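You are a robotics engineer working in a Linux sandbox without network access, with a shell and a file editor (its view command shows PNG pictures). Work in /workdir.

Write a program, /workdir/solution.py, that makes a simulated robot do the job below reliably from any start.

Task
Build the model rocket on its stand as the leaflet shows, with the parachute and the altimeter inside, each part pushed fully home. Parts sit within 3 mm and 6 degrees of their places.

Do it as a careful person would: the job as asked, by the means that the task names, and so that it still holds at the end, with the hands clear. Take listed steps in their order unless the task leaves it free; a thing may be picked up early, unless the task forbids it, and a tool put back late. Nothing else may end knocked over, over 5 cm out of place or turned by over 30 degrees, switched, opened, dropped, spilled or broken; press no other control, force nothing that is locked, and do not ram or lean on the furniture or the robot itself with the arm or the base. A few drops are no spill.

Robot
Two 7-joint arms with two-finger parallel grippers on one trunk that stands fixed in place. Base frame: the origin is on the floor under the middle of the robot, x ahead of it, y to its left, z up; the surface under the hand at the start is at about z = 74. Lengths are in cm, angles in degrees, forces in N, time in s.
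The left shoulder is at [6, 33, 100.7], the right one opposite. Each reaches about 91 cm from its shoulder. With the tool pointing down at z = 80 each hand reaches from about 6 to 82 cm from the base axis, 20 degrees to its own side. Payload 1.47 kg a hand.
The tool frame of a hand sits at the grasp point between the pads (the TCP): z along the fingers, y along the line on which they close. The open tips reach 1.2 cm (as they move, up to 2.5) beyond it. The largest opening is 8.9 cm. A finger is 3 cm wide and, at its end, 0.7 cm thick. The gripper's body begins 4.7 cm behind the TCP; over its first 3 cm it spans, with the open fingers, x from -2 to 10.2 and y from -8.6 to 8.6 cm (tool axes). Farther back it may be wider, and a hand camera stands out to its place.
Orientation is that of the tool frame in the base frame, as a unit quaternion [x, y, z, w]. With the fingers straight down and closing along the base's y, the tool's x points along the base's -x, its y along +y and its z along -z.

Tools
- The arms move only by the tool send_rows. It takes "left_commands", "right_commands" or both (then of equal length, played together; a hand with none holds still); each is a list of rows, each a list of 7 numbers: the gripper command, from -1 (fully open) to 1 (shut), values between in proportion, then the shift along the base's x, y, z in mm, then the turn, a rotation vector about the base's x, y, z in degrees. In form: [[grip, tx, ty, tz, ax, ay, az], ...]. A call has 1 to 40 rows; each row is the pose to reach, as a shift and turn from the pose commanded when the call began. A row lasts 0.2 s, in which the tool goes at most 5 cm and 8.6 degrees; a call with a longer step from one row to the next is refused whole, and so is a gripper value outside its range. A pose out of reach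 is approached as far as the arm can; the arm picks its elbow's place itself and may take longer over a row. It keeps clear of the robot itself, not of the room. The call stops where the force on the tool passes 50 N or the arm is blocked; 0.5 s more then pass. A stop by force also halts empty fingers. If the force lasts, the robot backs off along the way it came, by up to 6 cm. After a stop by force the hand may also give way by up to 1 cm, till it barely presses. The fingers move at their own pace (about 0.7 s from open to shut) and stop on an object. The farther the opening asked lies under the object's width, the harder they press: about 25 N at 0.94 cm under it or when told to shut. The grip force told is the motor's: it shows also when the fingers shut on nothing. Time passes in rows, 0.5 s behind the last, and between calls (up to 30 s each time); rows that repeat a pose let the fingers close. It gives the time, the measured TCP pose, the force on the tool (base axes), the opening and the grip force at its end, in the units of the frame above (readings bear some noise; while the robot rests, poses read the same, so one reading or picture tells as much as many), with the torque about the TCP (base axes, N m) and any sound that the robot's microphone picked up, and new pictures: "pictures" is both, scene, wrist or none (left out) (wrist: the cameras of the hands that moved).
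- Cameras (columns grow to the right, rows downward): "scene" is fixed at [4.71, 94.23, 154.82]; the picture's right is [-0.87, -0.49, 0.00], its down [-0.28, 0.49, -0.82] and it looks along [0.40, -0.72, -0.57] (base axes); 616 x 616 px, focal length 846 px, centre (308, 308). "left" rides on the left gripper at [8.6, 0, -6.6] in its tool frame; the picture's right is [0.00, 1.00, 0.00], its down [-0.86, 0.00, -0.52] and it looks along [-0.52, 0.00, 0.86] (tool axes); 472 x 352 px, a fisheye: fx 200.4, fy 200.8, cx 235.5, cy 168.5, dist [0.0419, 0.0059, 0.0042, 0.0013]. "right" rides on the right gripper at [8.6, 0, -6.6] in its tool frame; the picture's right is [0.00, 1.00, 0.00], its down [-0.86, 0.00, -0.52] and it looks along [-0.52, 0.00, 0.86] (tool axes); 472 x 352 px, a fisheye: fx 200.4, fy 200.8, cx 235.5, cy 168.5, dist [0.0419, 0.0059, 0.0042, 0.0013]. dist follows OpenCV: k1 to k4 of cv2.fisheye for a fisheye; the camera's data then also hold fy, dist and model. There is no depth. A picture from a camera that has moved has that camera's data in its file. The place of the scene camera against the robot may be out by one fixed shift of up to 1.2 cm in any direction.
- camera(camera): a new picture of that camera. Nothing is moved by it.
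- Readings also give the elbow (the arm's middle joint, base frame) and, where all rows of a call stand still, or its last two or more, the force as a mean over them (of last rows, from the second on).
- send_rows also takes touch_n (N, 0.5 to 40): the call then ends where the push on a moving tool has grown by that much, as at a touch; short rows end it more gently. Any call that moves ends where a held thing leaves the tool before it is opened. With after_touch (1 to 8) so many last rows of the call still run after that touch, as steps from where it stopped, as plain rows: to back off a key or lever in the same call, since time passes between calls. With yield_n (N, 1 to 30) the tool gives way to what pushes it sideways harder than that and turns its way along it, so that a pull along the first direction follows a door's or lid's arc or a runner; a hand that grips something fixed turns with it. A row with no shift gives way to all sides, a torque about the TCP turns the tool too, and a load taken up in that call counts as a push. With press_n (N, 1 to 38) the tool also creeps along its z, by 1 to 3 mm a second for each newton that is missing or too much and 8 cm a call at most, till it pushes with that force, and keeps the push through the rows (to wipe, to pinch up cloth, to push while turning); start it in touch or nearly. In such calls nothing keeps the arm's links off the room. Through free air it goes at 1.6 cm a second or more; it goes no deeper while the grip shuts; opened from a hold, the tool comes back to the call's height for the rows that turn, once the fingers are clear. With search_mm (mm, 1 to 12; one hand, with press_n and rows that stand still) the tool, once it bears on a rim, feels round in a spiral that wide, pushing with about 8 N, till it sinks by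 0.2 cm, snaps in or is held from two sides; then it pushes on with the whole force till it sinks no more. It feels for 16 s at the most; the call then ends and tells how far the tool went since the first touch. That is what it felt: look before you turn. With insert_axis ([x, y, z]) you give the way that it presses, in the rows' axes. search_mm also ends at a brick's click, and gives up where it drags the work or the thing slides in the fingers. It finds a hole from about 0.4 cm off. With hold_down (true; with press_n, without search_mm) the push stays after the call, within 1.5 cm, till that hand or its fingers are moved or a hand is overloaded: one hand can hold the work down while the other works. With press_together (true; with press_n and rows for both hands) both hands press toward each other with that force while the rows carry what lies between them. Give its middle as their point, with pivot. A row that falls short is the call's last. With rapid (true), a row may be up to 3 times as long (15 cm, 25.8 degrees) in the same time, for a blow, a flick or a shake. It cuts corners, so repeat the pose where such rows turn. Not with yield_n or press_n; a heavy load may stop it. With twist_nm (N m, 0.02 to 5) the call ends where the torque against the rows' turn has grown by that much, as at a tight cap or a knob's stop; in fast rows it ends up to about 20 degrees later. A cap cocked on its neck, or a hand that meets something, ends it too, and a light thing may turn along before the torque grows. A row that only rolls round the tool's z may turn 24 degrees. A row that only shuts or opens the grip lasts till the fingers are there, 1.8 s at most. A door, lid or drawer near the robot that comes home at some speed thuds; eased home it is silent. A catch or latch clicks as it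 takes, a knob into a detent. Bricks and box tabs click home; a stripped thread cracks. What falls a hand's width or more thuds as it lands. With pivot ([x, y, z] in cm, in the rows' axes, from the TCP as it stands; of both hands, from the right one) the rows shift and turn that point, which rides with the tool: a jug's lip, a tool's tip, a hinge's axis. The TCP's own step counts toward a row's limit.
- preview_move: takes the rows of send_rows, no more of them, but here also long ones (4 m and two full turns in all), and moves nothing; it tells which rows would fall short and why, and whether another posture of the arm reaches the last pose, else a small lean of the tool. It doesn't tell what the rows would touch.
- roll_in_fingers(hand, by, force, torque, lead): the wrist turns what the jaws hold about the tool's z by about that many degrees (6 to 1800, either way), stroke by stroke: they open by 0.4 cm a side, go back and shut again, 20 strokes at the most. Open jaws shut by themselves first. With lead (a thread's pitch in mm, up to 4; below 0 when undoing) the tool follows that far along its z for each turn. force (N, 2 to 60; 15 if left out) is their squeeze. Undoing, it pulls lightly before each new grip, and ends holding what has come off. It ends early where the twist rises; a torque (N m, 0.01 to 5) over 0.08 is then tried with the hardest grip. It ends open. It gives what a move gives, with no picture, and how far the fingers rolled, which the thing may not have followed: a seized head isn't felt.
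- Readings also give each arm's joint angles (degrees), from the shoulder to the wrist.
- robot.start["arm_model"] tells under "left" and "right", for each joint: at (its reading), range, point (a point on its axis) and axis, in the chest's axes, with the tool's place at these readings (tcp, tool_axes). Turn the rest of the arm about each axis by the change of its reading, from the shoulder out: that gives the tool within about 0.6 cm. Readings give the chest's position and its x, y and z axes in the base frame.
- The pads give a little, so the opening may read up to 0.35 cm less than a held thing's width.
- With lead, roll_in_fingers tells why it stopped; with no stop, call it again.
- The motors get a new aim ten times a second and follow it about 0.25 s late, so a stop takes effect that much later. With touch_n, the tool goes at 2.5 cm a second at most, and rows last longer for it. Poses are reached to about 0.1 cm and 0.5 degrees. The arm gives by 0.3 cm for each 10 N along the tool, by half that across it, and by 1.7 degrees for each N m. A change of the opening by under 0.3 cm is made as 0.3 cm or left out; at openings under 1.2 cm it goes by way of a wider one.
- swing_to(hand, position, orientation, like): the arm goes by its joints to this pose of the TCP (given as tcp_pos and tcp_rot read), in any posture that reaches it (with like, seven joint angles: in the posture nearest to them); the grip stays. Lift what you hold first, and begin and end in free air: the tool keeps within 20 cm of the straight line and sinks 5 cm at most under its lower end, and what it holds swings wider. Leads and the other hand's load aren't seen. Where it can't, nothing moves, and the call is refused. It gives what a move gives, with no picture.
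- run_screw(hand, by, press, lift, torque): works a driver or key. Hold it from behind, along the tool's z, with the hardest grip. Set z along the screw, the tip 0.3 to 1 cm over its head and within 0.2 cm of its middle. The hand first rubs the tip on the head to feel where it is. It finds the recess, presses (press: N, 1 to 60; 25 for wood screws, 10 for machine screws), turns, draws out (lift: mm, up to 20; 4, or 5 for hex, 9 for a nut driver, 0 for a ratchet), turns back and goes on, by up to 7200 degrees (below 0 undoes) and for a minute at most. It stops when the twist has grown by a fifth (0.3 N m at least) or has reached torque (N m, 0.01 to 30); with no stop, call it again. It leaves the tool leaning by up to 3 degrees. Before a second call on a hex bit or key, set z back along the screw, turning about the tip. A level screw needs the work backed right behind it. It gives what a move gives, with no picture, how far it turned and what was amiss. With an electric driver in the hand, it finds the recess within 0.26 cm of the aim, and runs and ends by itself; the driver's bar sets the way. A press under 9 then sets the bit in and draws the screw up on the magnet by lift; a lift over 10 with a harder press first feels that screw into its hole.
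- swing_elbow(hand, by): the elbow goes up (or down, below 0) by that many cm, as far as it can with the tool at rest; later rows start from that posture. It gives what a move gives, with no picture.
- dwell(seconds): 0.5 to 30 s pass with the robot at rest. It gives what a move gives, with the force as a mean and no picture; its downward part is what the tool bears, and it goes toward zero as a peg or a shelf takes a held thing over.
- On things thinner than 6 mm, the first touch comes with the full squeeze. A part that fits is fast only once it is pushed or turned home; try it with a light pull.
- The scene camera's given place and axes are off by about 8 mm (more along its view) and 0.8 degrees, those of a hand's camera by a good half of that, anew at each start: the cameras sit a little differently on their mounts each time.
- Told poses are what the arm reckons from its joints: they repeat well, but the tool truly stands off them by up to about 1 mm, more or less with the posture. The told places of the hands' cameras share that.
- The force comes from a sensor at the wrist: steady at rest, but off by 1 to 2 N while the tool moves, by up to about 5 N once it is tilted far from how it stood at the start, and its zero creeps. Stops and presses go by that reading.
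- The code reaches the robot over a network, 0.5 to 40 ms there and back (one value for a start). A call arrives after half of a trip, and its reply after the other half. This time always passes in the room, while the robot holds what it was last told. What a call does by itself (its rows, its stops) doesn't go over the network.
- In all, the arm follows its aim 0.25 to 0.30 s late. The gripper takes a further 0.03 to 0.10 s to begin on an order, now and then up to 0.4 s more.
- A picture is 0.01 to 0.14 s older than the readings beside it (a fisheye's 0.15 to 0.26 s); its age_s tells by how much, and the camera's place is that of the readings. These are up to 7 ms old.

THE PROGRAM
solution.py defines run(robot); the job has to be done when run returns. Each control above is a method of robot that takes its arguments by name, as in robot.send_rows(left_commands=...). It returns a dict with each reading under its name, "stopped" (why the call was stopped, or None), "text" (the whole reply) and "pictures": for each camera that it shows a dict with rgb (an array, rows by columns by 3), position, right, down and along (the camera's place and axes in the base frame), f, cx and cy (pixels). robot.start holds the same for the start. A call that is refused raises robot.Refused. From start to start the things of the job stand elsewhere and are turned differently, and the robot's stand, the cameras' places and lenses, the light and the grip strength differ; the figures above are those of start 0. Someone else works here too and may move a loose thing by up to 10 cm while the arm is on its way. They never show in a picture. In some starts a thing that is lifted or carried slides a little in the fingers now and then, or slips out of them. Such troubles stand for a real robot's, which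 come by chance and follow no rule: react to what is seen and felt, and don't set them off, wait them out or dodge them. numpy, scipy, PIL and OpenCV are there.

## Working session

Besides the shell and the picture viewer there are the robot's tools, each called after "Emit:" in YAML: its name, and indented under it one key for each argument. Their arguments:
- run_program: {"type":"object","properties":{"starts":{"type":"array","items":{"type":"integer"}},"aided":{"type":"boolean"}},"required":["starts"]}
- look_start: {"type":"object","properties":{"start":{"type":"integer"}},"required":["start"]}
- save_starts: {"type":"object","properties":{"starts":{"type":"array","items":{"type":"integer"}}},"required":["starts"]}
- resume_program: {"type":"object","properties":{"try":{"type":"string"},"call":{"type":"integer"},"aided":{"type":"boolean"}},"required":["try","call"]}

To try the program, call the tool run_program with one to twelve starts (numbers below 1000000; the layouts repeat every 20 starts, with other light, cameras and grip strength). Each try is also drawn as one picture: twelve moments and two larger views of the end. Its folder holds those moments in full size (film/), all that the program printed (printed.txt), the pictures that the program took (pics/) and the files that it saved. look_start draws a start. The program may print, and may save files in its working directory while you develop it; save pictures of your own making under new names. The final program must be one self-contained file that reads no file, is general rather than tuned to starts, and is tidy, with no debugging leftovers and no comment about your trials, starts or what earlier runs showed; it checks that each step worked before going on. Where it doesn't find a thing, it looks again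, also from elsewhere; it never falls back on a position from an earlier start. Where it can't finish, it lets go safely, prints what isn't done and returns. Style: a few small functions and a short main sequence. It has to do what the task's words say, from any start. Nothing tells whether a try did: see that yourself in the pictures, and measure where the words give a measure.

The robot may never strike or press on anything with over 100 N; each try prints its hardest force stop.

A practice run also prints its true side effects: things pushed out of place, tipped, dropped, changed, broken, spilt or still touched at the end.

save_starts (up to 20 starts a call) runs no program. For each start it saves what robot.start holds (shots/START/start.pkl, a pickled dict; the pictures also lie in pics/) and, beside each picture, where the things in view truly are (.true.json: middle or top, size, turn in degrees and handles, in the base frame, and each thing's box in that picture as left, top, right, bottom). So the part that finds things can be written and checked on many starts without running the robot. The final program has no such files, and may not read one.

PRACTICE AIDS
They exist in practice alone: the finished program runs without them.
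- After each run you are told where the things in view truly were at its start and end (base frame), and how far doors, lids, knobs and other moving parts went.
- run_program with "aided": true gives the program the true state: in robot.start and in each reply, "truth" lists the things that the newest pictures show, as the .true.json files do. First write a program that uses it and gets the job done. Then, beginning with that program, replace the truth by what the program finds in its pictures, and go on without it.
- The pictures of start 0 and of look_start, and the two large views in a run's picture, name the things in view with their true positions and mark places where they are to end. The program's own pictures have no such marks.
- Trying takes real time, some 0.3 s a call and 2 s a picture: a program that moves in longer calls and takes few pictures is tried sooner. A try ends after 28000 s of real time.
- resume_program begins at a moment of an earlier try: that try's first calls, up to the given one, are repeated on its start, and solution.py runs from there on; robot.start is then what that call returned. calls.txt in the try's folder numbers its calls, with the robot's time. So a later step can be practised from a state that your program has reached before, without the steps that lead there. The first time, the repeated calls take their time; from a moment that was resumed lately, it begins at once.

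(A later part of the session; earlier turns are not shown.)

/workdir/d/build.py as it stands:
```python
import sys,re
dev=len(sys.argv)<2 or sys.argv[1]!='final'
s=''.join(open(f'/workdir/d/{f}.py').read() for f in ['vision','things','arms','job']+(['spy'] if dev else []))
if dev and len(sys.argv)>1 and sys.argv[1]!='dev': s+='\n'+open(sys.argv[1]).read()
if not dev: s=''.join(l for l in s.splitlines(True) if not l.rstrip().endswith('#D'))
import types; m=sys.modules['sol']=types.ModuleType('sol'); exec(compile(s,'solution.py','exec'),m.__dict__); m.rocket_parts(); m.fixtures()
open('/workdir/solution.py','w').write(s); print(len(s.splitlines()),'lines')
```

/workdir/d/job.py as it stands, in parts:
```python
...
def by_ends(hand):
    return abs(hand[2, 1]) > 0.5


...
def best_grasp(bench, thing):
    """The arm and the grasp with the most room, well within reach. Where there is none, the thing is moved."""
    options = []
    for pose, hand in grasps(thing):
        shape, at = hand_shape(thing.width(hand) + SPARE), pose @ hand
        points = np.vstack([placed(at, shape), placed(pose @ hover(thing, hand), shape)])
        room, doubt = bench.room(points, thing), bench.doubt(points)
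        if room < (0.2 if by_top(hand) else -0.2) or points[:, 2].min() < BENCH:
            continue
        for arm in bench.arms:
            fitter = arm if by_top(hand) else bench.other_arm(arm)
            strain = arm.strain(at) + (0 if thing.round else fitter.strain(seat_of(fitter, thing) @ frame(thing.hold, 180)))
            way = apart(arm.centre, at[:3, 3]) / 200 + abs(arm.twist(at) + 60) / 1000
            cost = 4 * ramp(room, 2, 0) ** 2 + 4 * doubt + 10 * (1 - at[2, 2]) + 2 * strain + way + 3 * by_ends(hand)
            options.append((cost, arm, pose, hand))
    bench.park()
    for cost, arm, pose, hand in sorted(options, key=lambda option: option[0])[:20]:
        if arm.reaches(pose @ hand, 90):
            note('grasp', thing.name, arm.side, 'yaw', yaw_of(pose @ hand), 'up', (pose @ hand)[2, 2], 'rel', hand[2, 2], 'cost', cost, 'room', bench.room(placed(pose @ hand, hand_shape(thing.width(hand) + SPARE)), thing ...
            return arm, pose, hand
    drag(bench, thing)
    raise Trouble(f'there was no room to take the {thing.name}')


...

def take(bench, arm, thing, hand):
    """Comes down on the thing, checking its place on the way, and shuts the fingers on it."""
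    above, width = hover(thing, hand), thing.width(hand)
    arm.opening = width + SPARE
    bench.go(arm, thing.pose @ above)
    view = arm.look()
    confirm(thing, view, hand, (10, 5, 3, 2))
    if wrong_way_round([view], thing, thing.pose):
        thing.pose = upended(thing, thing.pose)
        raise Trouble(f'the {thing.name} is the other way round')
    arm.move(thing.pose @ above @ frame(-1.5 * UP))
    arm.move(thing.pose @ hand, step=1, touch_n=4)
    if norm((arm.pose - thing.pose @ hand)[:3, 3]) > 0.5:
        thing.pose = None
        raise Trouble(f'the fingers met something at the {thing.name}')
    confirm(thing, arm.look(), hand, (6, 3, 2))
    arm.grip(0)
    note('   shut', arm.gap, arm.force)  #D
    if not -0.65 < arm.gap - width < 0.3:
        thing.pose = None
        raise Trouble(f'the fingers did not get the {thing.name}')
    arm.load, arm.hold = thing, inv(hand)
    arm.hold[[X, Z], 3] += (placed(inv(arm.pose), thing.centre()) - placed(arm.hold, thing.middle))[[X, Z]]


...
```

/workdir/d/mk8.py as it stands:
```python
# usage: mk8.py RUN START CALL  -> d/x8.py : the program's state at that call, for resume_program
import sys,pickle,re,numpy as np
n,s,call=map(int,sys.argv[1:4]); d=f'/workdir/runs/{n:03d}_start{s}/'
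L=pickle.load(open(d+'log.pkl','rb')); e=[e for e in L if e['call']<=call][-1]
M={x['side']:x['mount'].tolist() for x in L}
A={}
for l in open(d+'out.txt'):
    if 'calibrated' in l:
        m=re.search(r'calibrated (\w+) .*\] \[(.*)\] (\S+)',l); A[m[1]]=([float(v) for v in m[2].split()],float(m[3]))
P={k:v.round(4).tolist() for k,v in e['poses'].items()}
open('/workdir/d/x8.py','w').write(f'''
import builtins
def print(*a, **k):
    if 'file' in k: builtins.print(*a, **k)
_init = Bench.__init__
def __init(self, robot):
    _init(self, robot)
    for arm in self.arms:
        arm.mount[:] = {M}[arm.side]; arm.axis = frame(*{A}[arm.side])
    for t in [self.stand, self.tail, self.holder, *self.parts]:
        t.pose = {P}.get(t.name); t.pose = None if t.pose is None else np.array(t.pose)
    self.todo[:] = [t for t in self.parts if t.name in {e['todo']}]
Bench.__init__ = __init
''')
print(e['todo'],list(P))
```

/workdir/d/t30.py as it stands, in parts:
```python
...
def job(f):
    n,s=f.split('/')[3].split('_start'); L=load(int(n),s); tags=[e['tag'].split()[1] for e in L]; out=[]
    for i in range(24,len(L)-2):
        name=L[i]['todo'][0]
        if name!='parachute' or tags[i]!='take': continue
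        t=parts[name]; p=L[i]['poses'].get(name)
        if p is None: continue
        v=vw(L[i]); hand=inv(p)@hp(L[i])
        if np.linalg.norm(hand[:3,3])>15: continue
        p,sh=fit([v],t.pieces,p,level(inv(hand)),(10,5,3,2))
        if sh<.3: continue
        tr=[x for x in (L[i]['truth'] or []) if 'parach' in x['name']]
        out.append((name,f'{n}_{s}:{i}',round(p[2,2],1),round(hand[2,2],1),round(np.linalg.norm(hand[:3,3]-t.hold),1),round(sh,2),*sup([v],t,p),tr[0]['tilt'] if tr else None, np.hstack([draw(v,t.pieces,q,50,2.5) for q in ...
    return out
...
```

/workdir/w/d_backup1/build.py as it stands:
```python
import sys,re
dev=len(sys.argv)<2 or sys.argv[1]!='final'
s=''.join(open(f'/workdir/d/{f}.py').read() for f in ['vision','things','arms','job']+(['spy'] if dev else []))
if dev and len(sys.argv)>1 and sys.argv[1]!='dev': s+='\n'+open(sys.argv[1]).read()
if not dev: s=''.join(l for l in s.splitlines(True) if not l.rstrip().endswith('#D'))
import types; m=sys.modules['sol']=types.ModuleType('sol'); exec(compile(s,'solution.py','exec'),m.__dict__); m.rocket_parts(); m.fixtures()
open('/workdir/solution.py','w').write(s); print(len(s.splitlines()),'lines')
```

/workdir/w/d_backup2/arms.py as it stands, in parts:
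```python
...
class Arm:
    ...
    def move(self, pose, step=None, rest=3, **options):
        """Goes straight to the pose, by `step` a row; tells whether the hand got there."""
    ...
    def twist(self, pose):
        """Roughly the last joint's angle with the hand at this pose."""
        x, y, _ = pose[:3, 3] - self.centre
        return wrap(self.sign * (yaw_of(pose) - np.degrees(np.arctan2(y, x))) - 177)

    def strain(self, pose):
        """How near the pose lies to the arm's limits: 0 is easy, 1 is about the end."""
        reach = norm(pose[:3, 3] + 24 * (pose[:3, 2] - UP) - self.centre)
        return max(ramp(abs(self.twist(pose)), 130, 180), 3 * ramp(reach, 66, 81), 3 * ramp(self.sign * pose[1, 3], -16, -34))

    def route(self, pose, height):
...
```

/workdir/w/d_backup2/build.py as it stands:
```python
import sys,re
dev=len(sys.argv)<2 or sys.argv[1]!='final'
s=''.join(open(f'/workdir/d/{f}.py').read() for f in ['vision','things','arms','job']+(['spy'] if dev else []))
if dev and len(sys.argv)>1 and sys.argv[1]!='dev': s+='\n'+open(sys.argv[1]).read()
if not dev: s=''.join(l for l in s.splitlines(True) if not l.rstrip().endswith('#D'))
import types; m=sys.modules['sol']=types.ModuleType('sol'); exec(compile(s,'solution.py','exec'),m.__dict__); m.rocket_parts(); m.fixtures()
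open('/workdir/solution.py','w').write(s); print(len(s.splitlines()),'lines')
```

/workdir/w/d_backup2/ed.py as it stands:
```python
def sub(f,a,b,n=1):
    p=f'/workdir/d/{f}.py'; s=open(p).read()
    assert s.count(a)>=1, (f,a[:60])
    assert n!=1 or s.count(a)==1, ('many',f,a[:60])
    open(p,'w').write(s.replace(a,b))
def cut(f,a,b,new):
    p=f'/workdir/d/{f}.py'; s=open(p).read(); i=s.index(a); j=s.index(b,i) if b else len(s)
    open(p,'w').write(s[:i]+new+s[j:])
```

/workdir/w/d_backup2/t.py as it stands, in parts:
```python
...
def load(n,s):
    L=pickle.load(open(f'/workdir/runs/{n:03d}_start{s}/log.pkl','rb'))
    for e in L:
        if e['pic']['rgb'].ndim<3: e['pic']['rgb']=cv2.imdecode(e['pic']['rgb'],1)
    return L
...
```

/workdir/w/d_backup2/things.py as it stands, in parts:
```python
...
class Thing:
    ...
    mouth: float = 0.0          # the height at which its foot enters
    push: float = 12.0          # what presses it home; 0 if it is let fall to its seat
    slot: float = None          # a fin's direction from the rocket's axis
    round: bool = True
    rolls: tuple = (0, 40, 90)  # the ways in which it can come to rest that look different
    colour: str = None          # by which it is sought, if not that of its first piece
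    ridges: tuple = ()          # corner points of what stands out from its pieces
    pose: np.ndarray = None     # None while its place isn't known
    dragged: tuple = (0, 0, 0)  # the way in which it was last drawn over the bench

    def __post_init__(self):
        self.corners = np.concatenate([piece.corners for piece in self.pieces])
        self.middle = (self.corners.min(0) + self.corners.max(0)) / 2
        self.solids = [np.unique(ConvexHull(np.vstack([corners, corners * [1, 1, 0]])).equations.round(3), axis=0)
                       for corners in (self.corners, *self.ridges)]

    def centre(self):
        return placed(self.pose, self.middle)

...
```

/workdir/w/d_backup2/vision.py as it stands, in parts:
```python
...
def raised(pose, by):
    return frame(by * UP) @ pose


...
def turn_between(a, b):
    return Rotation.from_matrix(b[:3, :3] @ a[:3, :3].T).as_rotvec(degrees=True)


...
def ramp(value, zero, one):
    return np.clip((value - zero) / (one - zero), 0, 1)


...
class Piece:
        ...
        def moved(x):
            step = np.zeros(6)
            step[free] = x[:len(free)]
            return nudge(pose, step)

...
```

View /workdir/w/m.png

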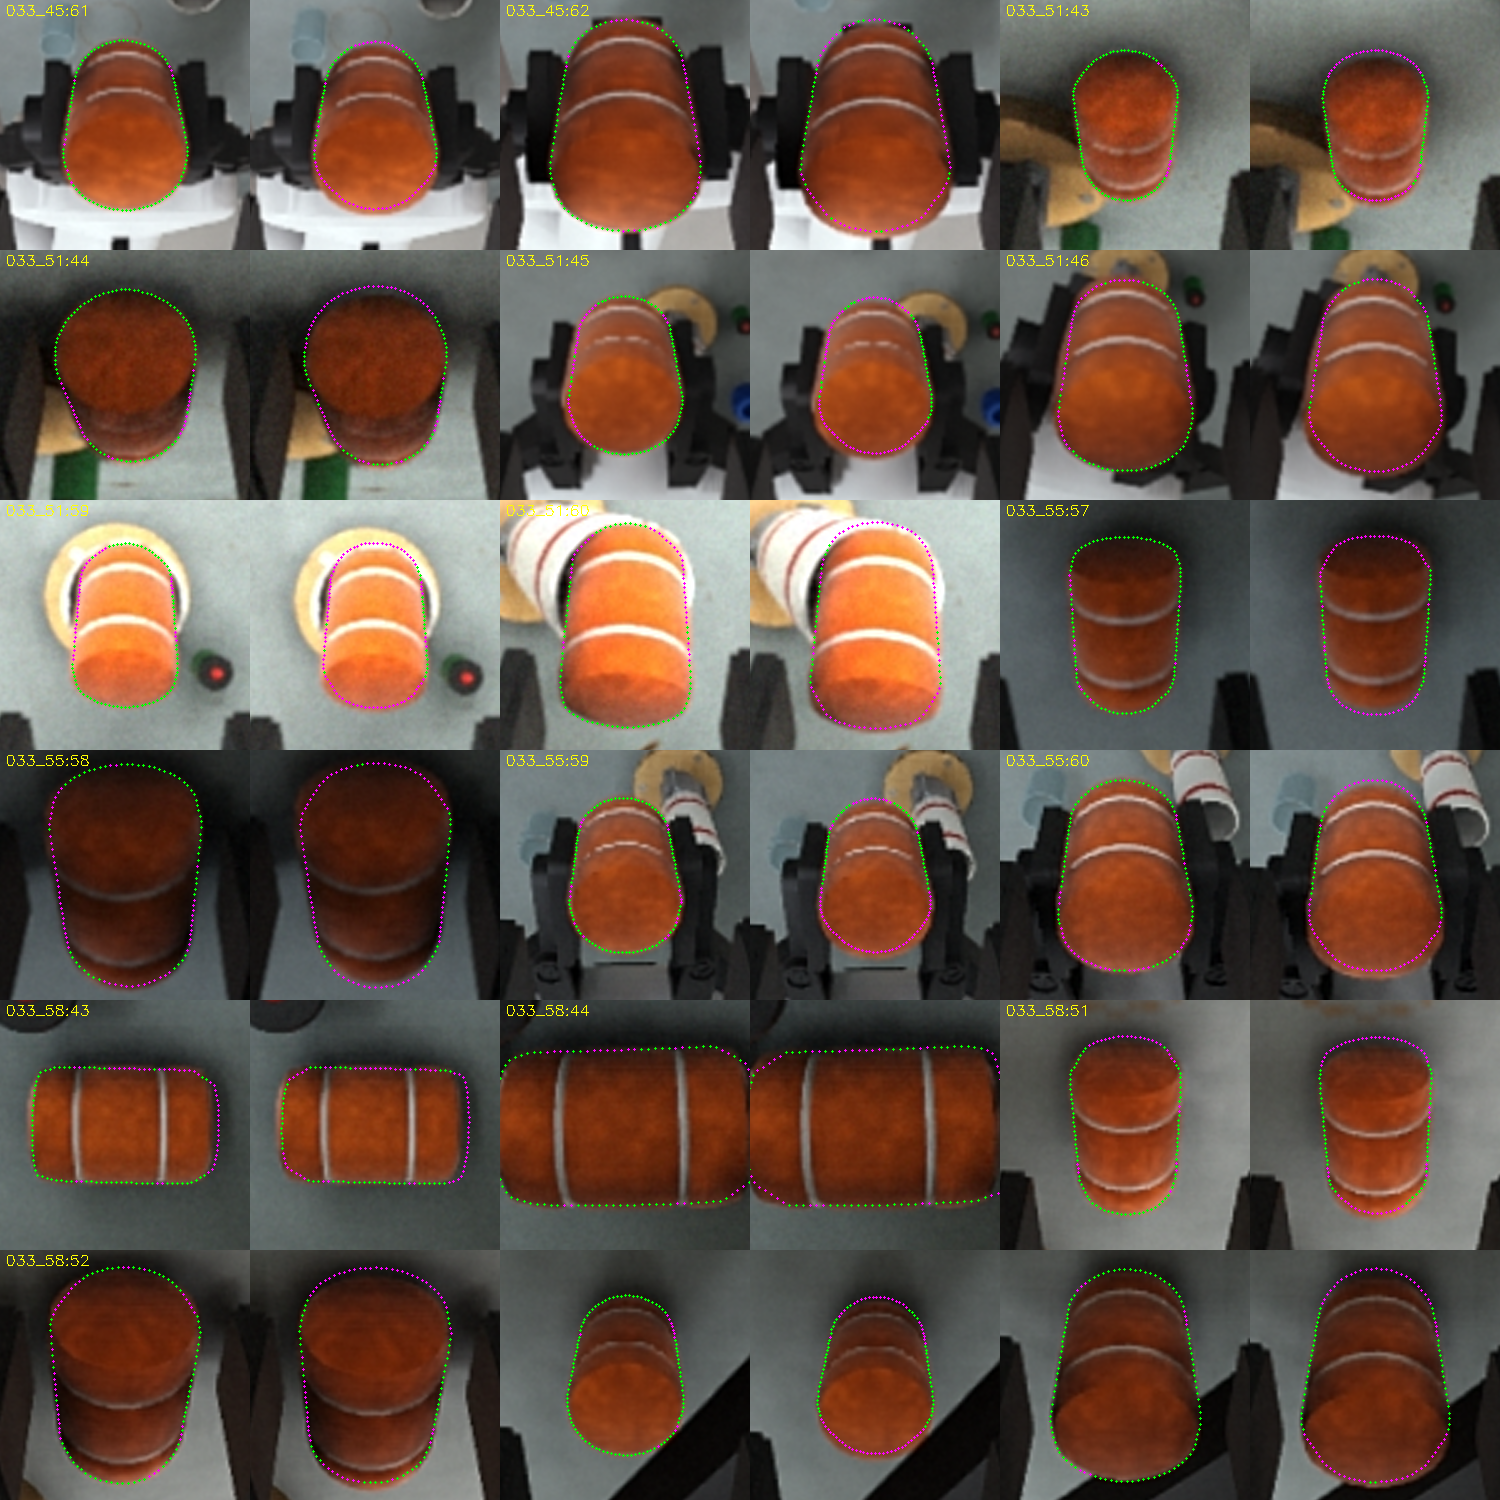

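```bash
cd /workdir && sed -i "s/^WHICH = .*/WHICH = ['body tube', 'coupler', 'clear tube', 'nose cone']/; s/^SEED, TIMES, SPAN, STOP = .*/SEED, TIMES, SPAN, STOP = 1, 1, (4, 16), 'none'/" d/x7.py && python3 d/build.py d/x7.py
```

```text
1231 lines
```

Emit:
run_program:
  starts: [42,46,53,57]
  aided: true

```text
start 42: the program ran to its end; ended at 1033 s after 598 calls; force stops 0; side effects: none; picture: runs/038_start42/film.png
truly, at the start (base frame, cm): rocket fin middle [40.3, 19.7, 77.3], turned 3.0 degrees; rocket fin middle [40.5, 15.2, 77.3], turned 3.0 degrees; rocket fin middle [40.8, 10.7, 77.3], turned 3.0 degrees; white body tube middle [53.8, 17.0, 78.5], turned 5.0 degrees; packed parachute middle [23.7, -2.2, 76.4], turned 126.0 degrees; blue coupler middle [54.9, -11.3, 75.7], turned -21.0 degrees; rocket altimeter middle [45.5, 27.3, 75.7], turned -119.0 degrees; clear payload tube middle [55.9, 7.3, 76.8], turned 168.0 degrees; red nose cone middle [29.2, 21.5, 77.8], turned -5.0 degrees; rocket tail middle [43.1, -1.0, 79.0], turned -90.0 degrees; rocket leaflet middle [74.0, 0.8, 87.3], turned -95.0 degrees; folded teal t-shirt middle [38.8, 49.8, 77.1], turned -89.0 degrees; folded teal t-shirt middle [39.1, 50.2, 75.0], turned -91.0 degrees; fin holder middle [40.4, 15.2, 74.9], turned -87.0 degrees
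truly, at the end (base frame, cm): rocket fin middle [40.3, 19.7, 77.3], turned 3.0 degrees; rocket fin middle [40.5, 15.2, 77.3], turned 3.0 degrees; rocket fin middle [40.8, 10.7, 77.3], turned 3.0 degrees; white body tube middle [42.8, -0.9, 85.3], turned -12.0 degrees; blue coupler middle [42.7, -0.9, 90.3], turned 8.0 degrees; rocket altimeter middle [42.7, -1.0, 92.7], turned -151.0 degrees; clear payload tube middle [42.7, -0.9, 93.8], turned 143.0 degrees; red nose cone middle [42.7, -0.8, 99.2], turned -72.0 degrees; folded teal t-shirt middle [38.8, 49.8, 77.1], turned -89.0 degrees; folded teal t-shirt middle [39.1, 50.2, 75.0], turned -91.0 degrees

start 46: the program ran to its end; ended at 941 s after 547 calls; force stops 0; side effects: none; picture: runs/038_start46/film.png
truly, at the start (base frame, cm): rocket fin middle [37.7, 22.4, 77.3], turned 0.0 degrees; rocket fin middle [37.7, 17.9, 77.3], turned 0.0 degrees; rocket fin middle [37.7, 13.4, 77.3], turned 0.0 degrees; white body tube middle [45.9, -10.7, 78.5], turned -55.0 degrees; packed parachute middle [58.0, -2.4, 76.4], turned -27.0 degrees; blue coupler middle [61.5, -23.3, 75.7], turned 88.0 degrees; rocket altimeter middle [27.7, 20.4, 75.7], turned 138.0 degrees; clear payload tube middle [32.5, -13.3, 76.8], turned 37.0 degrees; red nose cone middle [39.3, 31.7, 77.8], turned 44.0 degrees; folded teal t-shirt middle [43.8, 49.8, 77.1], turned -89.0 degrees; folded teal t-shirt middle [44.1, 50.2, 75.0], turned -91.0 degrees; rocket tail middle [48.1, -1.0, 79.0], turned -90.0 degrees; fin holder middle [37.6, 17.9, 74.9], turned -90.0 degrees
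truly, at the end (base frame, cm): rocket fin middle [37.7, 22.4, 77.3], turned 0.0 degrees; rocket fin middle [37.7, 17.9, 77.3], turned 0.0 degrees; rocket fin middle [37.7, 13.4, 77.3], turned 0.0 degrees; white body tube middle [47.8, -1.0, 85.3], turned -54.0 degrees; blue coupler middle [47.7, -1.0, 90.3], turned 82.0 degrees; rocket altimeter middle [47.7, -1.1, 92.7], turned 95.0 degrees; clear payload tube middle [47.7, -1.1, 93.8], turned 56.0 degrees; red nose cone middle [47.7, -1.0, 99.2], turned 4.0 degrees; folded teal t-shirt middle [43.8, 49.8, 77.1], turned -89.0 degrees; folded teal t-shirt middle [44.1, 50.2, 75.0], turned -91.0 degrees

start 53: the program ran to its end; ended at 982 s after 574 calls; force stops 0; side effects: none; picture: runs/038_start53/film.png
truly, at the start (base frame, cm): rocket fin middle [39.0, 13.2, 77.3], turned 11.0 degrees; rocket fin middle [39.9, 8.8, 77.3], turned 11.0 degrees; rocket fin middle [40.8, 4.4, 77.3], turned 11.0 degrees; white body tube middle [64.1, 4.4, 78.5], turned 19.0 degrees; packed parachute middle [41.2, -12.0, 76.4], turned 4.0 degrees; blue coupler middle [46.9, -29.7, 75.7], turned -48.0 degrees; rocket altimeter middle [46.0, -2.2, 75.7], turned 84.0 degrees; clear payload tube middle [53.4, -19.0, 76.8], turned 65.0 degrees; red nose cone middle [61.9, -7.5, 77.8], turned 91.0 degrees; rocket tail middle [48.1, -11.0, 79.0], turned -90.0 degrees; fin holder middle [39.8, 8.8, 74.9], turned -79.0 degrees; folded teal t-shirt middle [43.8, 39.8, 77.1], turned -89.0 degrees
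truly, at the end (base frame, cm): rocket fin middle [39.0, 13.2, 77.3], turned 11.0 degrees; rocket fin middle [39.9, 8.8, 77.3], turned 11.0 degrees; rocket fin middle [40.8, 4.4, 77.3], turned 11.0 degrees; white body tube middle [47.8, -10.9, 85.3], turned -4.0 degrees; blue coupler middle [47.7, -10.9, 90.3], turned -25.0 degrees; rocket altimeter middle [47.7, -10.8, 92.7], turned 53.0 degrees; clear payload tube middle [47.7, -10.9, 93.8], turned 93.0 degrees; red nose cone middle [47.6, -10.8, 99.2], turned 65.0 degrees; folded teal t-shirt middle [43.8, 39.8, 77.1], turned -89.0 degrees; folded teal t-shirt middle [44.1, 40.2, 75.0], turned -91.0 degrees

start 57: the program ran to its end; ended at 988 s after 569 calls; force stops 0; side effects: none; picture: runs/038_start57/film.png
truly, at the start (base frame, cm): rocket fin middle [34.7, 5.4, 77.3], turned -10.0 degrees; rocket fin middle [33.9, 1.0, 77.3], turned -10.0 degrees; rocket fin middle [33.1, -3.4, 77.3], turned -10.0 degrees; white body tube middle [39.7, -28.0, 78.5], turned -123.0 degrees; packed parachute middle [50.4, -12.1, 76.4], turned 15.0 degrees; blue coupler middle [24.0, -34.2, 75.7], turned -44.0 degrees; rocket altimeter middle [46.6, -37.2, 75.7], turned -115.0 degrees; clear payload tube middle [51.0, -25.6, 76.8], turned -146.0 degrees; red nose cone middle [56.4, -4.0, 77.8], turned -165.0 degrees; rocket tail middle [43.1, -16.0, 79.0], turned -90.0 degrees; fin holder middle [33.8, 1.0, 74.9], turned -100.0 degrees
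truly, at the end (base frame, cm): rocket fin middle [34.7, 5.4, 77.3], turned -10.0 degrees; rocket fin middle [33.9, 1.0, 77.3], turned -10.0 degrees; rocket fin middle [33.1, -3.4, 77.3], turned -10.0 degrees; white body tube middle [42.8, -16.0, 85.3], turned -102.0 degrees; packed parachute middle [43.0, -16.2, 85.2], turned 25.0 degrees; blue coupler middle [26.5, -33.0, 76.1], turned -61.0 degrees; rocket altimeter middle [46.6, -37.2, 75.7], turned -115.0 degrees; clear payload tube middle [51.0, -25.6, 76.8], turned -146.0 degrees; red nose cone middle [56.4, -4.0, 77.8], turned -165.0 degrees; folded teal t-shirt middle [38.8, 34.8, 77.1], turned -89.0 degrees; folded teal t-shirt middle [39.1, 35.2, 75.0], turned -91.0 degrees; rocket tail middle [43.2, -16.0, 79.0], turned -90.0 degrees
```

```bash
cd /workdir; python3 -W ignore d/s.py 38 57 | cut -c1-190 | head -60; python3 -W ignore d/s.py 38 42 46 53 | grep -E '==|TROUBLE|DROP|DRAG' | grep -v slipped | cut -c1-150
```

```text
== 038_start57
  97  25  body t right | DROP body tube [39.96, -28.0, 93.33]
  98  25  body t right | TROUBLE the body tube slipped out of the fingers
 106  27  body t right | seated body tube 0.11 [ 0.33 -0.1 0.26] err [ 3.24 12.17 6.8 ] true [39.8, -28.1, 78.5] tilt 0/0 [0.0]
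 144  37  body t right | seek body tube err [0.22 0.07 0. ] true [39.8, -28.1, 78.5] tilt 0/0
 233  49  couple right | DROP coupler [24.29, -34.15, 97.03]
 234  49  couple right | TROUBLE the coupler slipped out of the fingers
 242  51  couple right | seated coupler 0.22 [0.2 0.02 1.13] err [16.54 17.07 14.23] true [26.5, -33.0, 76.1] tilt 0/90 [0.0]
 280  61  couple right | seek coupler err [ 0.23 -0.01 0.05] true [26.5, -33.0, 76.1] tilt 90/90
 283  61  couple right | grasp coupler right yaw -151.02 up 1.00 rel 0.00 cost 1.08 room 9
 287  62  couple right | >> ["right hand out of reach, approached as far as the arm can: row 1 (row 1: the arm would meet the robot's body; short by 1.0 cm and 0.0 degrees)"]
 287  62  couple right | short right [ 24.87 -34.04 81.3 ] -151.20 [ 0.01 0.71 10.2 -0.03 0.11 0.03]
 288  62  couple right | >> ["right hand out of reach, approached as far as the arm can: row 1 (row 1: the arm would meet the robot's body; short by 0.9 cm and 0.0 degrees)"]
 288  62  couple right | short right [ 24.87 -34.04 77.6 ] -151.20 [ 0.01 0.61 47.26 -0.03 0.11 0.03]
 288  62  couple right | TROUBLE the fingers met something at the coupler
 297  64  couple right | seated coupler 0.20 [ 0.05 -0.19 1.06] err [16.54 17.07 14.23] true [26.5, -33.0, 76.1] tilt 0/90 [0.0]
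 335  74  couple right | seek coupler err [ 0.25 -0. 0.05] true [26.5, -33.0, 76.1] tilt 90/90
 338  74  couple right | grasp coupler right yaw -151.26 up 1.00 rel 0.00 cost 1.06 room 9
 342  75  couple right | >> ["right hand out of reach, approached as far as the arm can: row 1 (row 1: the arm would meet the robot's body; short by 1.1 cm and 0.0 degrees)"]
 342  75  couple right | short right [ 24.88 -34.05 81.3 ] -151.11 [-0.44 0.39 11.3 0.11 0.03 -0.07]
 343  75  couple right | >> ["right hand out of reach, approached as far as the arm can: row 1 (row 1: the arm would meet the robot's body; short by 1.0 cm and 0.0 degrees)"]
 343  75  couple right | short right [ 24.88 -34.05 77.6 ] -151.11 [-0.44 0.29 48.36 0.14 -0.08 -0.07]
 343  75  couple right | TROUBLE the fingers met something at the coupler
 352  77  couple right | seated coupler 0.21 [ 0.11 -0.15 1.13] err [16.54 17.07 14.23] true [26.5, -33.0, 76.1] tilt 0/90 [0.0]
 390  87  couple right | seek coupler err [ 0.24 -0.01 0.05] true [26.5, -33.0, 76.1] tilt 90/90
 393  87  couple right | grasp coupler right yaw -150.98 up 1.00 rel 0.00 cost 1.08 room 9
 397  88  couple right | >> ["right hand out of reach, approached as far as the arm can: row 1 (row 1: the arm would meet the robot's body; short by 1.0 cm and 0.0 degrees)"]
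 397  88  couple right | short right [ 24.88 -34.06 81.3 ] -151.17 [ 0.25 0.2 9.8 -0.17 0.19 0.13]
 398  88  couple right | >> ["right hand out of reach, approached as far as the arm can: row 1 (row 1: the arm would meet the robot's body; short by 0.9 cm and 0.0 degrees)"]
 398  88  couple right | short right [ 24.88 -34.06 77.6 ] -151.17 [ 0.15 0.2 46.76 -0.17 0.19 0.13]
 398  88  couple right | TROUBLE the fingers met something at the coupler
 407  90  couple right | seated coupler 0.20 [ 0.04 -0.16 1.1 ] err [16.54 17.07 14.23] true [26.5, -33.0, 76.1] tilt 0/90 [0.0]
 445 100  couple right | seek coupler err [0.23 0.01 0.05] true [26.5, -33.0, 76.1] tilt 90/90
 448 100  couple right | grasp coupler right yaw -150.58 up 1.00 rel 0.00 cost 1.10 room 9
 452 101  couple right | >> ["right hand out of reach, approached as far as the arm can: row 1 (row 1: the arm would meet the robot's body; short by 1.0 cm and 0.0 degrees)"]
 452 101  couple right | short right [ 24.87 -34.05 81.3 ] -151.04 [ 0.54 0.01 10.3 -0.06 0.22 0.37]
 453 101  couple right | >> ["right hand out of reach, approached as far as the arm can: row 1 (row 1: the arm would meet the robot's body; short by 1.0 cm and 0.0 degrees)"]
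 453 101  couple right | short right [ 24.87 -34.05 77.6 ] -151.04 [ 0.64 0.11 47.36 -0.06 0.22 0.37]
 453 101  couple right | TROUBLE the fingers met something at the coupler
 462 103  couple right | seated coupler 0.17 [ 0.02 -0.13 1.09] err [16.54 17.07 14.23] true [26.5, -33.0, 76.1] tilt 0/90 [0.0]
 500 113  couple right | seek coupler err [0.24 0. 0.05] true [26.5, -33.0, 76.1] tilt 90/90
 503 113  couple right | grasp coupler right yaw -150.80 up 1.00 rel 0.00 cost 1.09 room 9
 507 114  couple right | >> ["right hand out of reach, approached as far as the arm can: row 1 (row 1: the arm would meet the robot's body; short by 1.1 cm and 0.0 degrees)"]
 507 114  couple right | short right [ 24.87 -34.05 81.3 ] -151.00 [-0.3 0.1 11.8 -0.17 0.19 0.18]
 508 114  couple right | >> ["right hand out of reach, approached as far as the arm can: row 1 (row 1: the arm would meet the robot's body; short by 1.0 cm and 0.0 degrees)"]
 508 114  couple right | short right [ 24.87 -34.05 77.6 ] -151.00 [-0.4 0.1 48.76 -0.17 0.19 0.18]
 508 114  couple right | TROUBLE the fingers met something at the coupler
 517 116  couple right | seated coupler 0.19 [ 0.08 -0.14 1.27] err [16.54 17.07 14.23] true [26.5, -33.0, 76.1] tilt 0/90 [0.0]
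 555 126  couple right | seek coupler err [ 0.23 -0.01 0.05] true [26.5, -33.0, 76.1] tilt 90/90
 558 126  couple right | grasp coupler right yaw -151.28 up 1.00 rel 0.00 cost 1.07 room 9
 562 127  couple right | >> ["right hand out of reach, approached as far as the arm can: row 1 (row 1: the arm would meet the robot's body; short by 1.2 cm and 0.0 degrees)"]
 562 127  couple right | short right [ 24.9 -34.04 81.3 ] -151.06 [-1.13 0.58 12.7 -0.06 0.22 0.02]
 563 127  couple right | >> ["right hand out of reach, approached as far as the arm can: row 1 (row 1: the arm would meet the robot's body; short by 1.0 cm and 0.0 degrees)"]
 563 127  couple right | short right [ 24.9 -34.04 77.6 ] -151.06 [-1.13 0.58 49.76 -0.06 0.22 0.02]
 563 127  couple right | TROUBLE the fingers met something at the coupler
 567 127  couple right | END ['coupler', 'altimeter', 'clear tube', 'nose cone']
== 038_start42
  99  25  body te left | DROP body tube [53.83, 16.84, 91.57]
 233  49  coupler left | DROP coupler [55.08, -11.43, 95.04]
 355  72  clear  right | TROUBLE the clear tube is not where it was
 413  86  clear e left | DROP clear tube [58.46, 15.98, 102.04]
 507 105  nose ce left | DROP nose cone [29.45, 21.38, 85.29]
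== 038_start46
  97  25  body t right | DROP body tube [46.01, -10.57, 91.59]
 232  49  couple right | DROP coupler [59.62, -19.99, 97.03]
 361  73  clear  right | DROP clear tube [32.65, -13.26, 80.17]
 455  92  nose ce left | DROP nose cone [39.37, 31.56, 89.06]
== 038_start53
  97  25  body te left | DROP body tube [64.08, 4.37, 88.12]
 237  49  couple right | DROP coupler [47.11, -29.51, 79.93]
 372  73  clear  right | DROP clear tube [53.58, -18.78, 91.36]
 484  94  nose c right | DROP nose cone [61.89, -7.34, 79.74]
```

```bash
cd /workdir && awk '($1>=222 && $1<=232) || ($1>=281 && $1<=291)' runs/038_start57/joints.txt; grep -E 'grasp coupler' runs/038_start57/out.txt | head -2; grep -l "meet the robot" runs/0[23]*/out.txt; grep -h "meet the robot" runs/0[23]*/out.txt | grep -v preview | cut -c1-170 | head
```

```text
223 r [ 44. -13. 103.] [  8. -10.  18. 116.   3.  73. -40.] [  6. -31. 130.] park best_grasp lift pick
224 r [ 44. -40. 116.] [  -9.  -15.   -1.  101.   -0.   94. -130.] [  3. -33. 130.] park best_grasp lift pick
226 r [ 24. -34.  84.] [-18. -62.  22. 180.  21.  62. -40.] [-16. -24. 119.] travel go take lift
227 r [ 24. -34.  82.] [ 23. -62. -41. 181. -42.  61.   2.] [-15. -46. 118.] travel go take lift
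229 r [ 24. -34.  81.] [ 28. -63. -52. 181. -53.  62.   7.] [-14. -48. 117.] take lift pick install
230 r [ 24. -34.  78.] [ 37. -66. -72. 180. -72.  66.  16.] [-12. -53. 114.] take lift pick install
232 r [ 24. -34.  78.] [ 37. -66. -71. 180. -72.  66.  16.] [-12. -53. 114.] grip take lift pick
281 r [ 26. -35. 103.] [-79. -81.  33. 145.  35. 110.  45.] [  3.  -5. 110.] park best_grasp lift pick
282 r [ 44. -40. 116.] [ -11.  -15.    0.  101.    0.   94. -131.] [  4. -32. 130.] park best_grasp lift pick
284 r [ 25. -34.  85.] [-18. -59.  20. 179.  20.  60. -46.] [-15. -24. 120.] travel go take lift
285 r [ 25. -34.  83.] [-17. -56.  21. 181.  21.  55. -46.] [-14. -25. 121.] travel go take lift
287 r [ 25. -34.  82.] [-18. -55.  24. 181.  24.  54. -48.] [-13. -24. 122.] take lift pick install
288 r [ 25. -34.  82.] [-18. -55.  24. 181.  24.  54. -47.] [-13. -24. 121.] take lift pick install
289 r [ 25. -34.  82.] [-18. -55.  24. 181.  24.  54. -47.] [-13. -24. 121.] grip withdraw let_go run
290 r [ 25. -34.  87.] [-20. -63.  20. 175.  19.  67. -47.] [-16. -23. 118.] withdraw let_go run <module>
291 r [ 25. -34.  97.] [-24. -65.  15. 161.  14.  84. -48.] [-16. -22. 118.] travel go look seated
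 225  47   383 grasp coupler right yaw -158.47 up 1.00 rel 1.00 cost 1.15 room 9
 283  61   491 grasp coupler right yaw -151.02 up 1.00 rel 0.00 cost 1.08 room 9
runs/024_start10/out.txt
runs/038_start57/out.txt
 150  39   273    >> send_rows ["left hand out of reach, approached as far as the arm can: row 8 (row 8: the arm would meet the robot's body; short by 0.7 cm and 1.0 degr
 151  39   274    >> send_rows ["left hand out of reach, approached as far as the arm can: row 1 (row 1: the arm would meet the robot's body; short by 0.6 cm and 1.0 degr
 152  39   275    >> send_rows ["left hand out of reach, approached as far as the arm can: row 1 (row 1: the arm would meet the robot's body; short by 0.7 cm and 1.0 degr
 287  62   497    >> send_rows ["right hand out of reach, approached as far as the arm can: row 1 (row 1: the arm would meet the robot's body; short by 1.0 cm and 0.0 deg
 288  62   498    >> send_rows ["right hand out of reach, approached as far as the arm can: row 1 (row 1: the arm would meet the robot's body; short by 0.9 cm and 0.0 deg
 342  75   595    >> send_rows ["right hand out of reach, approached as far as the arm can: row 1 (row 1: the arm would meet the robot's body; short by 1.1 cm and 0.0 deg
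 343  75   596    >> send_rows ["right hand out of reach, approached as far as the arm can: row 1 (row 1: the arm would meet the robot's body; short by 1.0 cm and 0.0 deg
 397  88   695    >> send_rows ["right hand out of reach, approached as far as the arm can: row 1 (row 1: the arm would meet the robot's body; short by 1.0 cm and 0.0 deg
 398  88   696    >> send_rows ["right hand out of reach, approached as far as the arm can: row 1 (row 1: the arm would meet the robot's body; short by 0.9 cm and 0.0 deg
 452 101   793    >> send_rows ["right hand out of reach, approached as far as the arm can: row 1 (row 1: the arm would meet the robot's body; short by 1.0 cm and 0.0 deg
```

```bash
cd /workdir && python3 - <<'E'
import glob,json,pickle,numpy as np
ds=[]
for s in range(20):
    seen={}
    for f in glob.glob(f'shots/{s}/pics/*.true.json'):
        d=json.load(open(f)); d=d if isinstance(d,list) else d.get('things',d)
        for t in d:
            c=t.get('centre') or t.get('middle')
            if c and not any(k in t['name'] for k in('shirt','leaflet','tail')): seen[t['name'],round(c[0]),round(c[1])]=c
    for k,c in seen.items(): ds.append((round(float(np.hypot(c[0]-6,abs(c[1])-33)),1),s,k))
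print(*sorted(ds)[:10],sep='\n')
E
grep -h 'grasp' runs/02[2-9]*/out.txt | awk '{for(i=1;i<=NF;i++) if($i=="rel" && $(i+1)=="0.94") print $5,$6}' | sort | uniq -c
```

```text
(18.0, 17, ('blue coupler', 24, -34))
(22.1, 12, ('rocket fin', 26, 24))
(22.6, 7, ('clear payload tube', 28, -30))
(23.3, 12, ('blue coupler', 29, -34))
(24.4, 4, ('blue coupler', 28, -22))
(25.1, 6, ('rocket altimeter', 28, 20))
(25.9, 2, ('red nose cone', 29, 22))
(26.0, 12, ('fin holder', 29, 20))
(26.1, 12, ('rocket fin', 29, 20))
(28.2, 8, ('rocket fin', 32, 22))
      2 body tube
      1 clear tube
      1 parachute left
      1 parachute right
```

```bash
cd /workdir && python3 - <<'E'
import sys; sys.path.insert(0,'d')
from ed import *
sub('arms',"""        return max(ramp(abs(self.twist(pose)), 130, 180), 3 * ramp(reach, 66, 81), 3 * ramp(self.sign * pose[1, 3], -16, -34))
""","""        return max(ramp(abs(self.twist(pose)), 130, 180), ramp(reach, 23, 18), 3 * ramp(reach, 66, 81),
                   3 * ramp(self.sign * pose[1, 3], -16, -34))
""")
sub('things',"""    dragged: tuple = (0, 0, 0)  # the way in which it was last drawn over the bench
""","""    dragged: tuple = (0, 0, 0)  # the way in which it was last drawn over the bench
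    missed: tuple = ()          # the poses in which a hand has failed to get it
""")
sub('job',"""    \"\"\"The arm and the grasp with the most room, well within reach. Where there is none, the thing is moved.\"\"\"
""","""    \"\"\"The arm and the grasp with the most room, well within reach and not yet failed. Where there is none, the thing is moved.\"\"\"
""")
sub('job',"""            continue
        for arm in bench.arms:
""","""            continue
        misses = sum(norm((at - miss)[:3, 3]) < 1.5 and norm(turn_between(at, miss)) < 18 for miss in thing.missed)
        awkward = 4 * ramp(room, 2, 0) ** 2 + 4 * doubt + 10 * (1 - at[2, 2]) + 3 * by_ends(hand) + 3 * misses
        for arm in bench.arms:
""")
sub('job',"""            cost = 4 * ramp(room, 2, 0) ** 2 + 4 * doubt + 10 * (1 - at[2, 2]) + 2 * strain + way + 3 * by_ends(hand)
            options.append((cost, arm, pose, hand))
""","""            options.append((awkward + 2 * strain + way, arm, pose, hand))
""")
sub('job',"""    take(bench, arm, thing, hand)
    arm.move(raised(arm.aim, 2), step=0.7)
""","""    thing.missed += (thing.pose @ hand,)
    take(bench, arm, thing, hand)
    thing.missed = ()
    arm.move(raised(arm.aim, 2), step=0.7)
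""")
E
python3 d/mk8.py 38 57 235 && sed -n 232,237p runs/038_start57/calls.txt | cut -c1-100; python3 d/build.py d/x8.py
```

```text
['coupler', 'altimeter', 'clear tube', 'nose cone'] ['stand', 'tail', 'fin holder', 'fin 1', 'fin 2', 'fin 3', 'body tube', 'parachute', 'coupler', 'altimeter', 'clear tube', 'nose cone']
232 392.9 s camera
233 394.8 s send_rows
234 396.6 s send_rows
235 398.9 s send_rows
236 400.3 s send_rows
237 401.9 s send_rows
1214 lines
```

```bash
cd /workdir && grep -n swing_to runs/038_start57/calls.txt | awk -F: '$1>235 && $1<290'; python3 d/mk8.py 38 57 250 && python3 d/build.py d/x8.py
```

```text
246:246 415.9 s swing_to
258:258 433.6 s swing_to
270:270 461.2 s swing_to
284:284 490.6 s swing_to
['coupler', 'altimeter', 'clear tube', 'nose cone'] ['stand', 'tail', 'fin holder', 'fin 1', 'fin 2', 'fin 3', 'body tube', 'parachute', 'altimeter', 'clear tube', 'nose cone']
1214 lines
```

Emit:
resume_program:
  try: "038_start57"
  call: 246
  aided: true

```text
start 57: the program ran to its end; ended at 759 s after 208 calls; force stops 0; side effects: none; picture: runs/039_start57/film.png
truly, at the start (base frame, cm): rocket fin middle [34.7, 5.4, 77.3], turned -10.0 degrees; rocket fin middle [33.9, 1.0, 77.3], turned -10.0 degrees; rocket fin middle [33.1, -3.4, 77.3], turned -10.0 degrees; white body tube middle [39.7, -28.0, 78.5], turned -123.0 degrees; packed parachute middle [50.4, -12.1, 76.4], turned 15.0 degrees; blue coupler middle [24.0, -34.2, 75.7], turned -44.0 degrees; rocket altimeter middle [46.6, -37.2, 75.7], turned -115.0 degrees; clear payload tube middle [51.0, -25.6, 76.8], turned -146.0 degrees; red nose cone middle [56.4, -4.0, 77.8], turned -165.0 degrees; rocket tail middle [43.1, -16.0, 79.0], turned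 -90.0 degrees; fin holder middle [33.8, 1.0, 74.9], turned -100.0 degrees
truly, at the end (base frame, cm): rocket fin middle [34.7, 5.4, 77.3], turned -10.0 degrees; rocket fin middle [33.9, 1.0, 77.3], turned -10.0 degrees; rocket fin middle [33.1, -3.4, 77.3], turned -10.0 degrees; white body tube middle [42.9, -16.0, 85.3], turned -102.0 degrees; blue coupler middle [42.9, -16.0, 90.3], turned -46.0 degrees; rocket altimeter middle [42.9, -16.0, 92.7], turned -77.0 degrees; clear payload tube middle [42.8, -16.0, 93.8], turned -136.0 degrees; red nose cone middle [42.8, -16.1, 99.2], turned 160.0 degrees; folded teal t-shirt middle [38.8, 34.8, 77.1], turned -89.0 degrees; folded teal t-shirt middle [39.1, 35.2, 75.0], turned -91.0 degrees; rocket tail middle [43.2, -16.0, 79.0], turned -90.0 degrees
```

```bash
cd /workdir && python3 -W ignore d/s.py 39 | cut -c1-190 | head -30
```

```text
== 039_start57
   6   1   | seated coupler 0.18 [ 0.13 -0.01 1.06] err [16.54 17.07 14.23] true [26.5, -33.0, 76.1] tilt 0/90 [0.0]
  44  11   | seek coupler err [ 0.22 -0.02 0.05] true [26.5, -33.0, 76.1] tilt 90/90
  47  11  couple right | grasp coupler right yaw -151.24 up 0.97 rel 0.00 cost 0.50 room 9
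 208  33  nose c right | END []
```

```bash
cd /workdir && python3 d/build.py final && grep -c '' solution.py && grep -n '#D\|note(\|SPY\|open(' solution.py; awk 'length>140' solution.py | wc -l; python3 -m pyflakes solution.py 2>&1 | head; cp solution.py w/final_a.py
```

```text
1082 lines
1082
2
python3.13: No module named pyflakes
```

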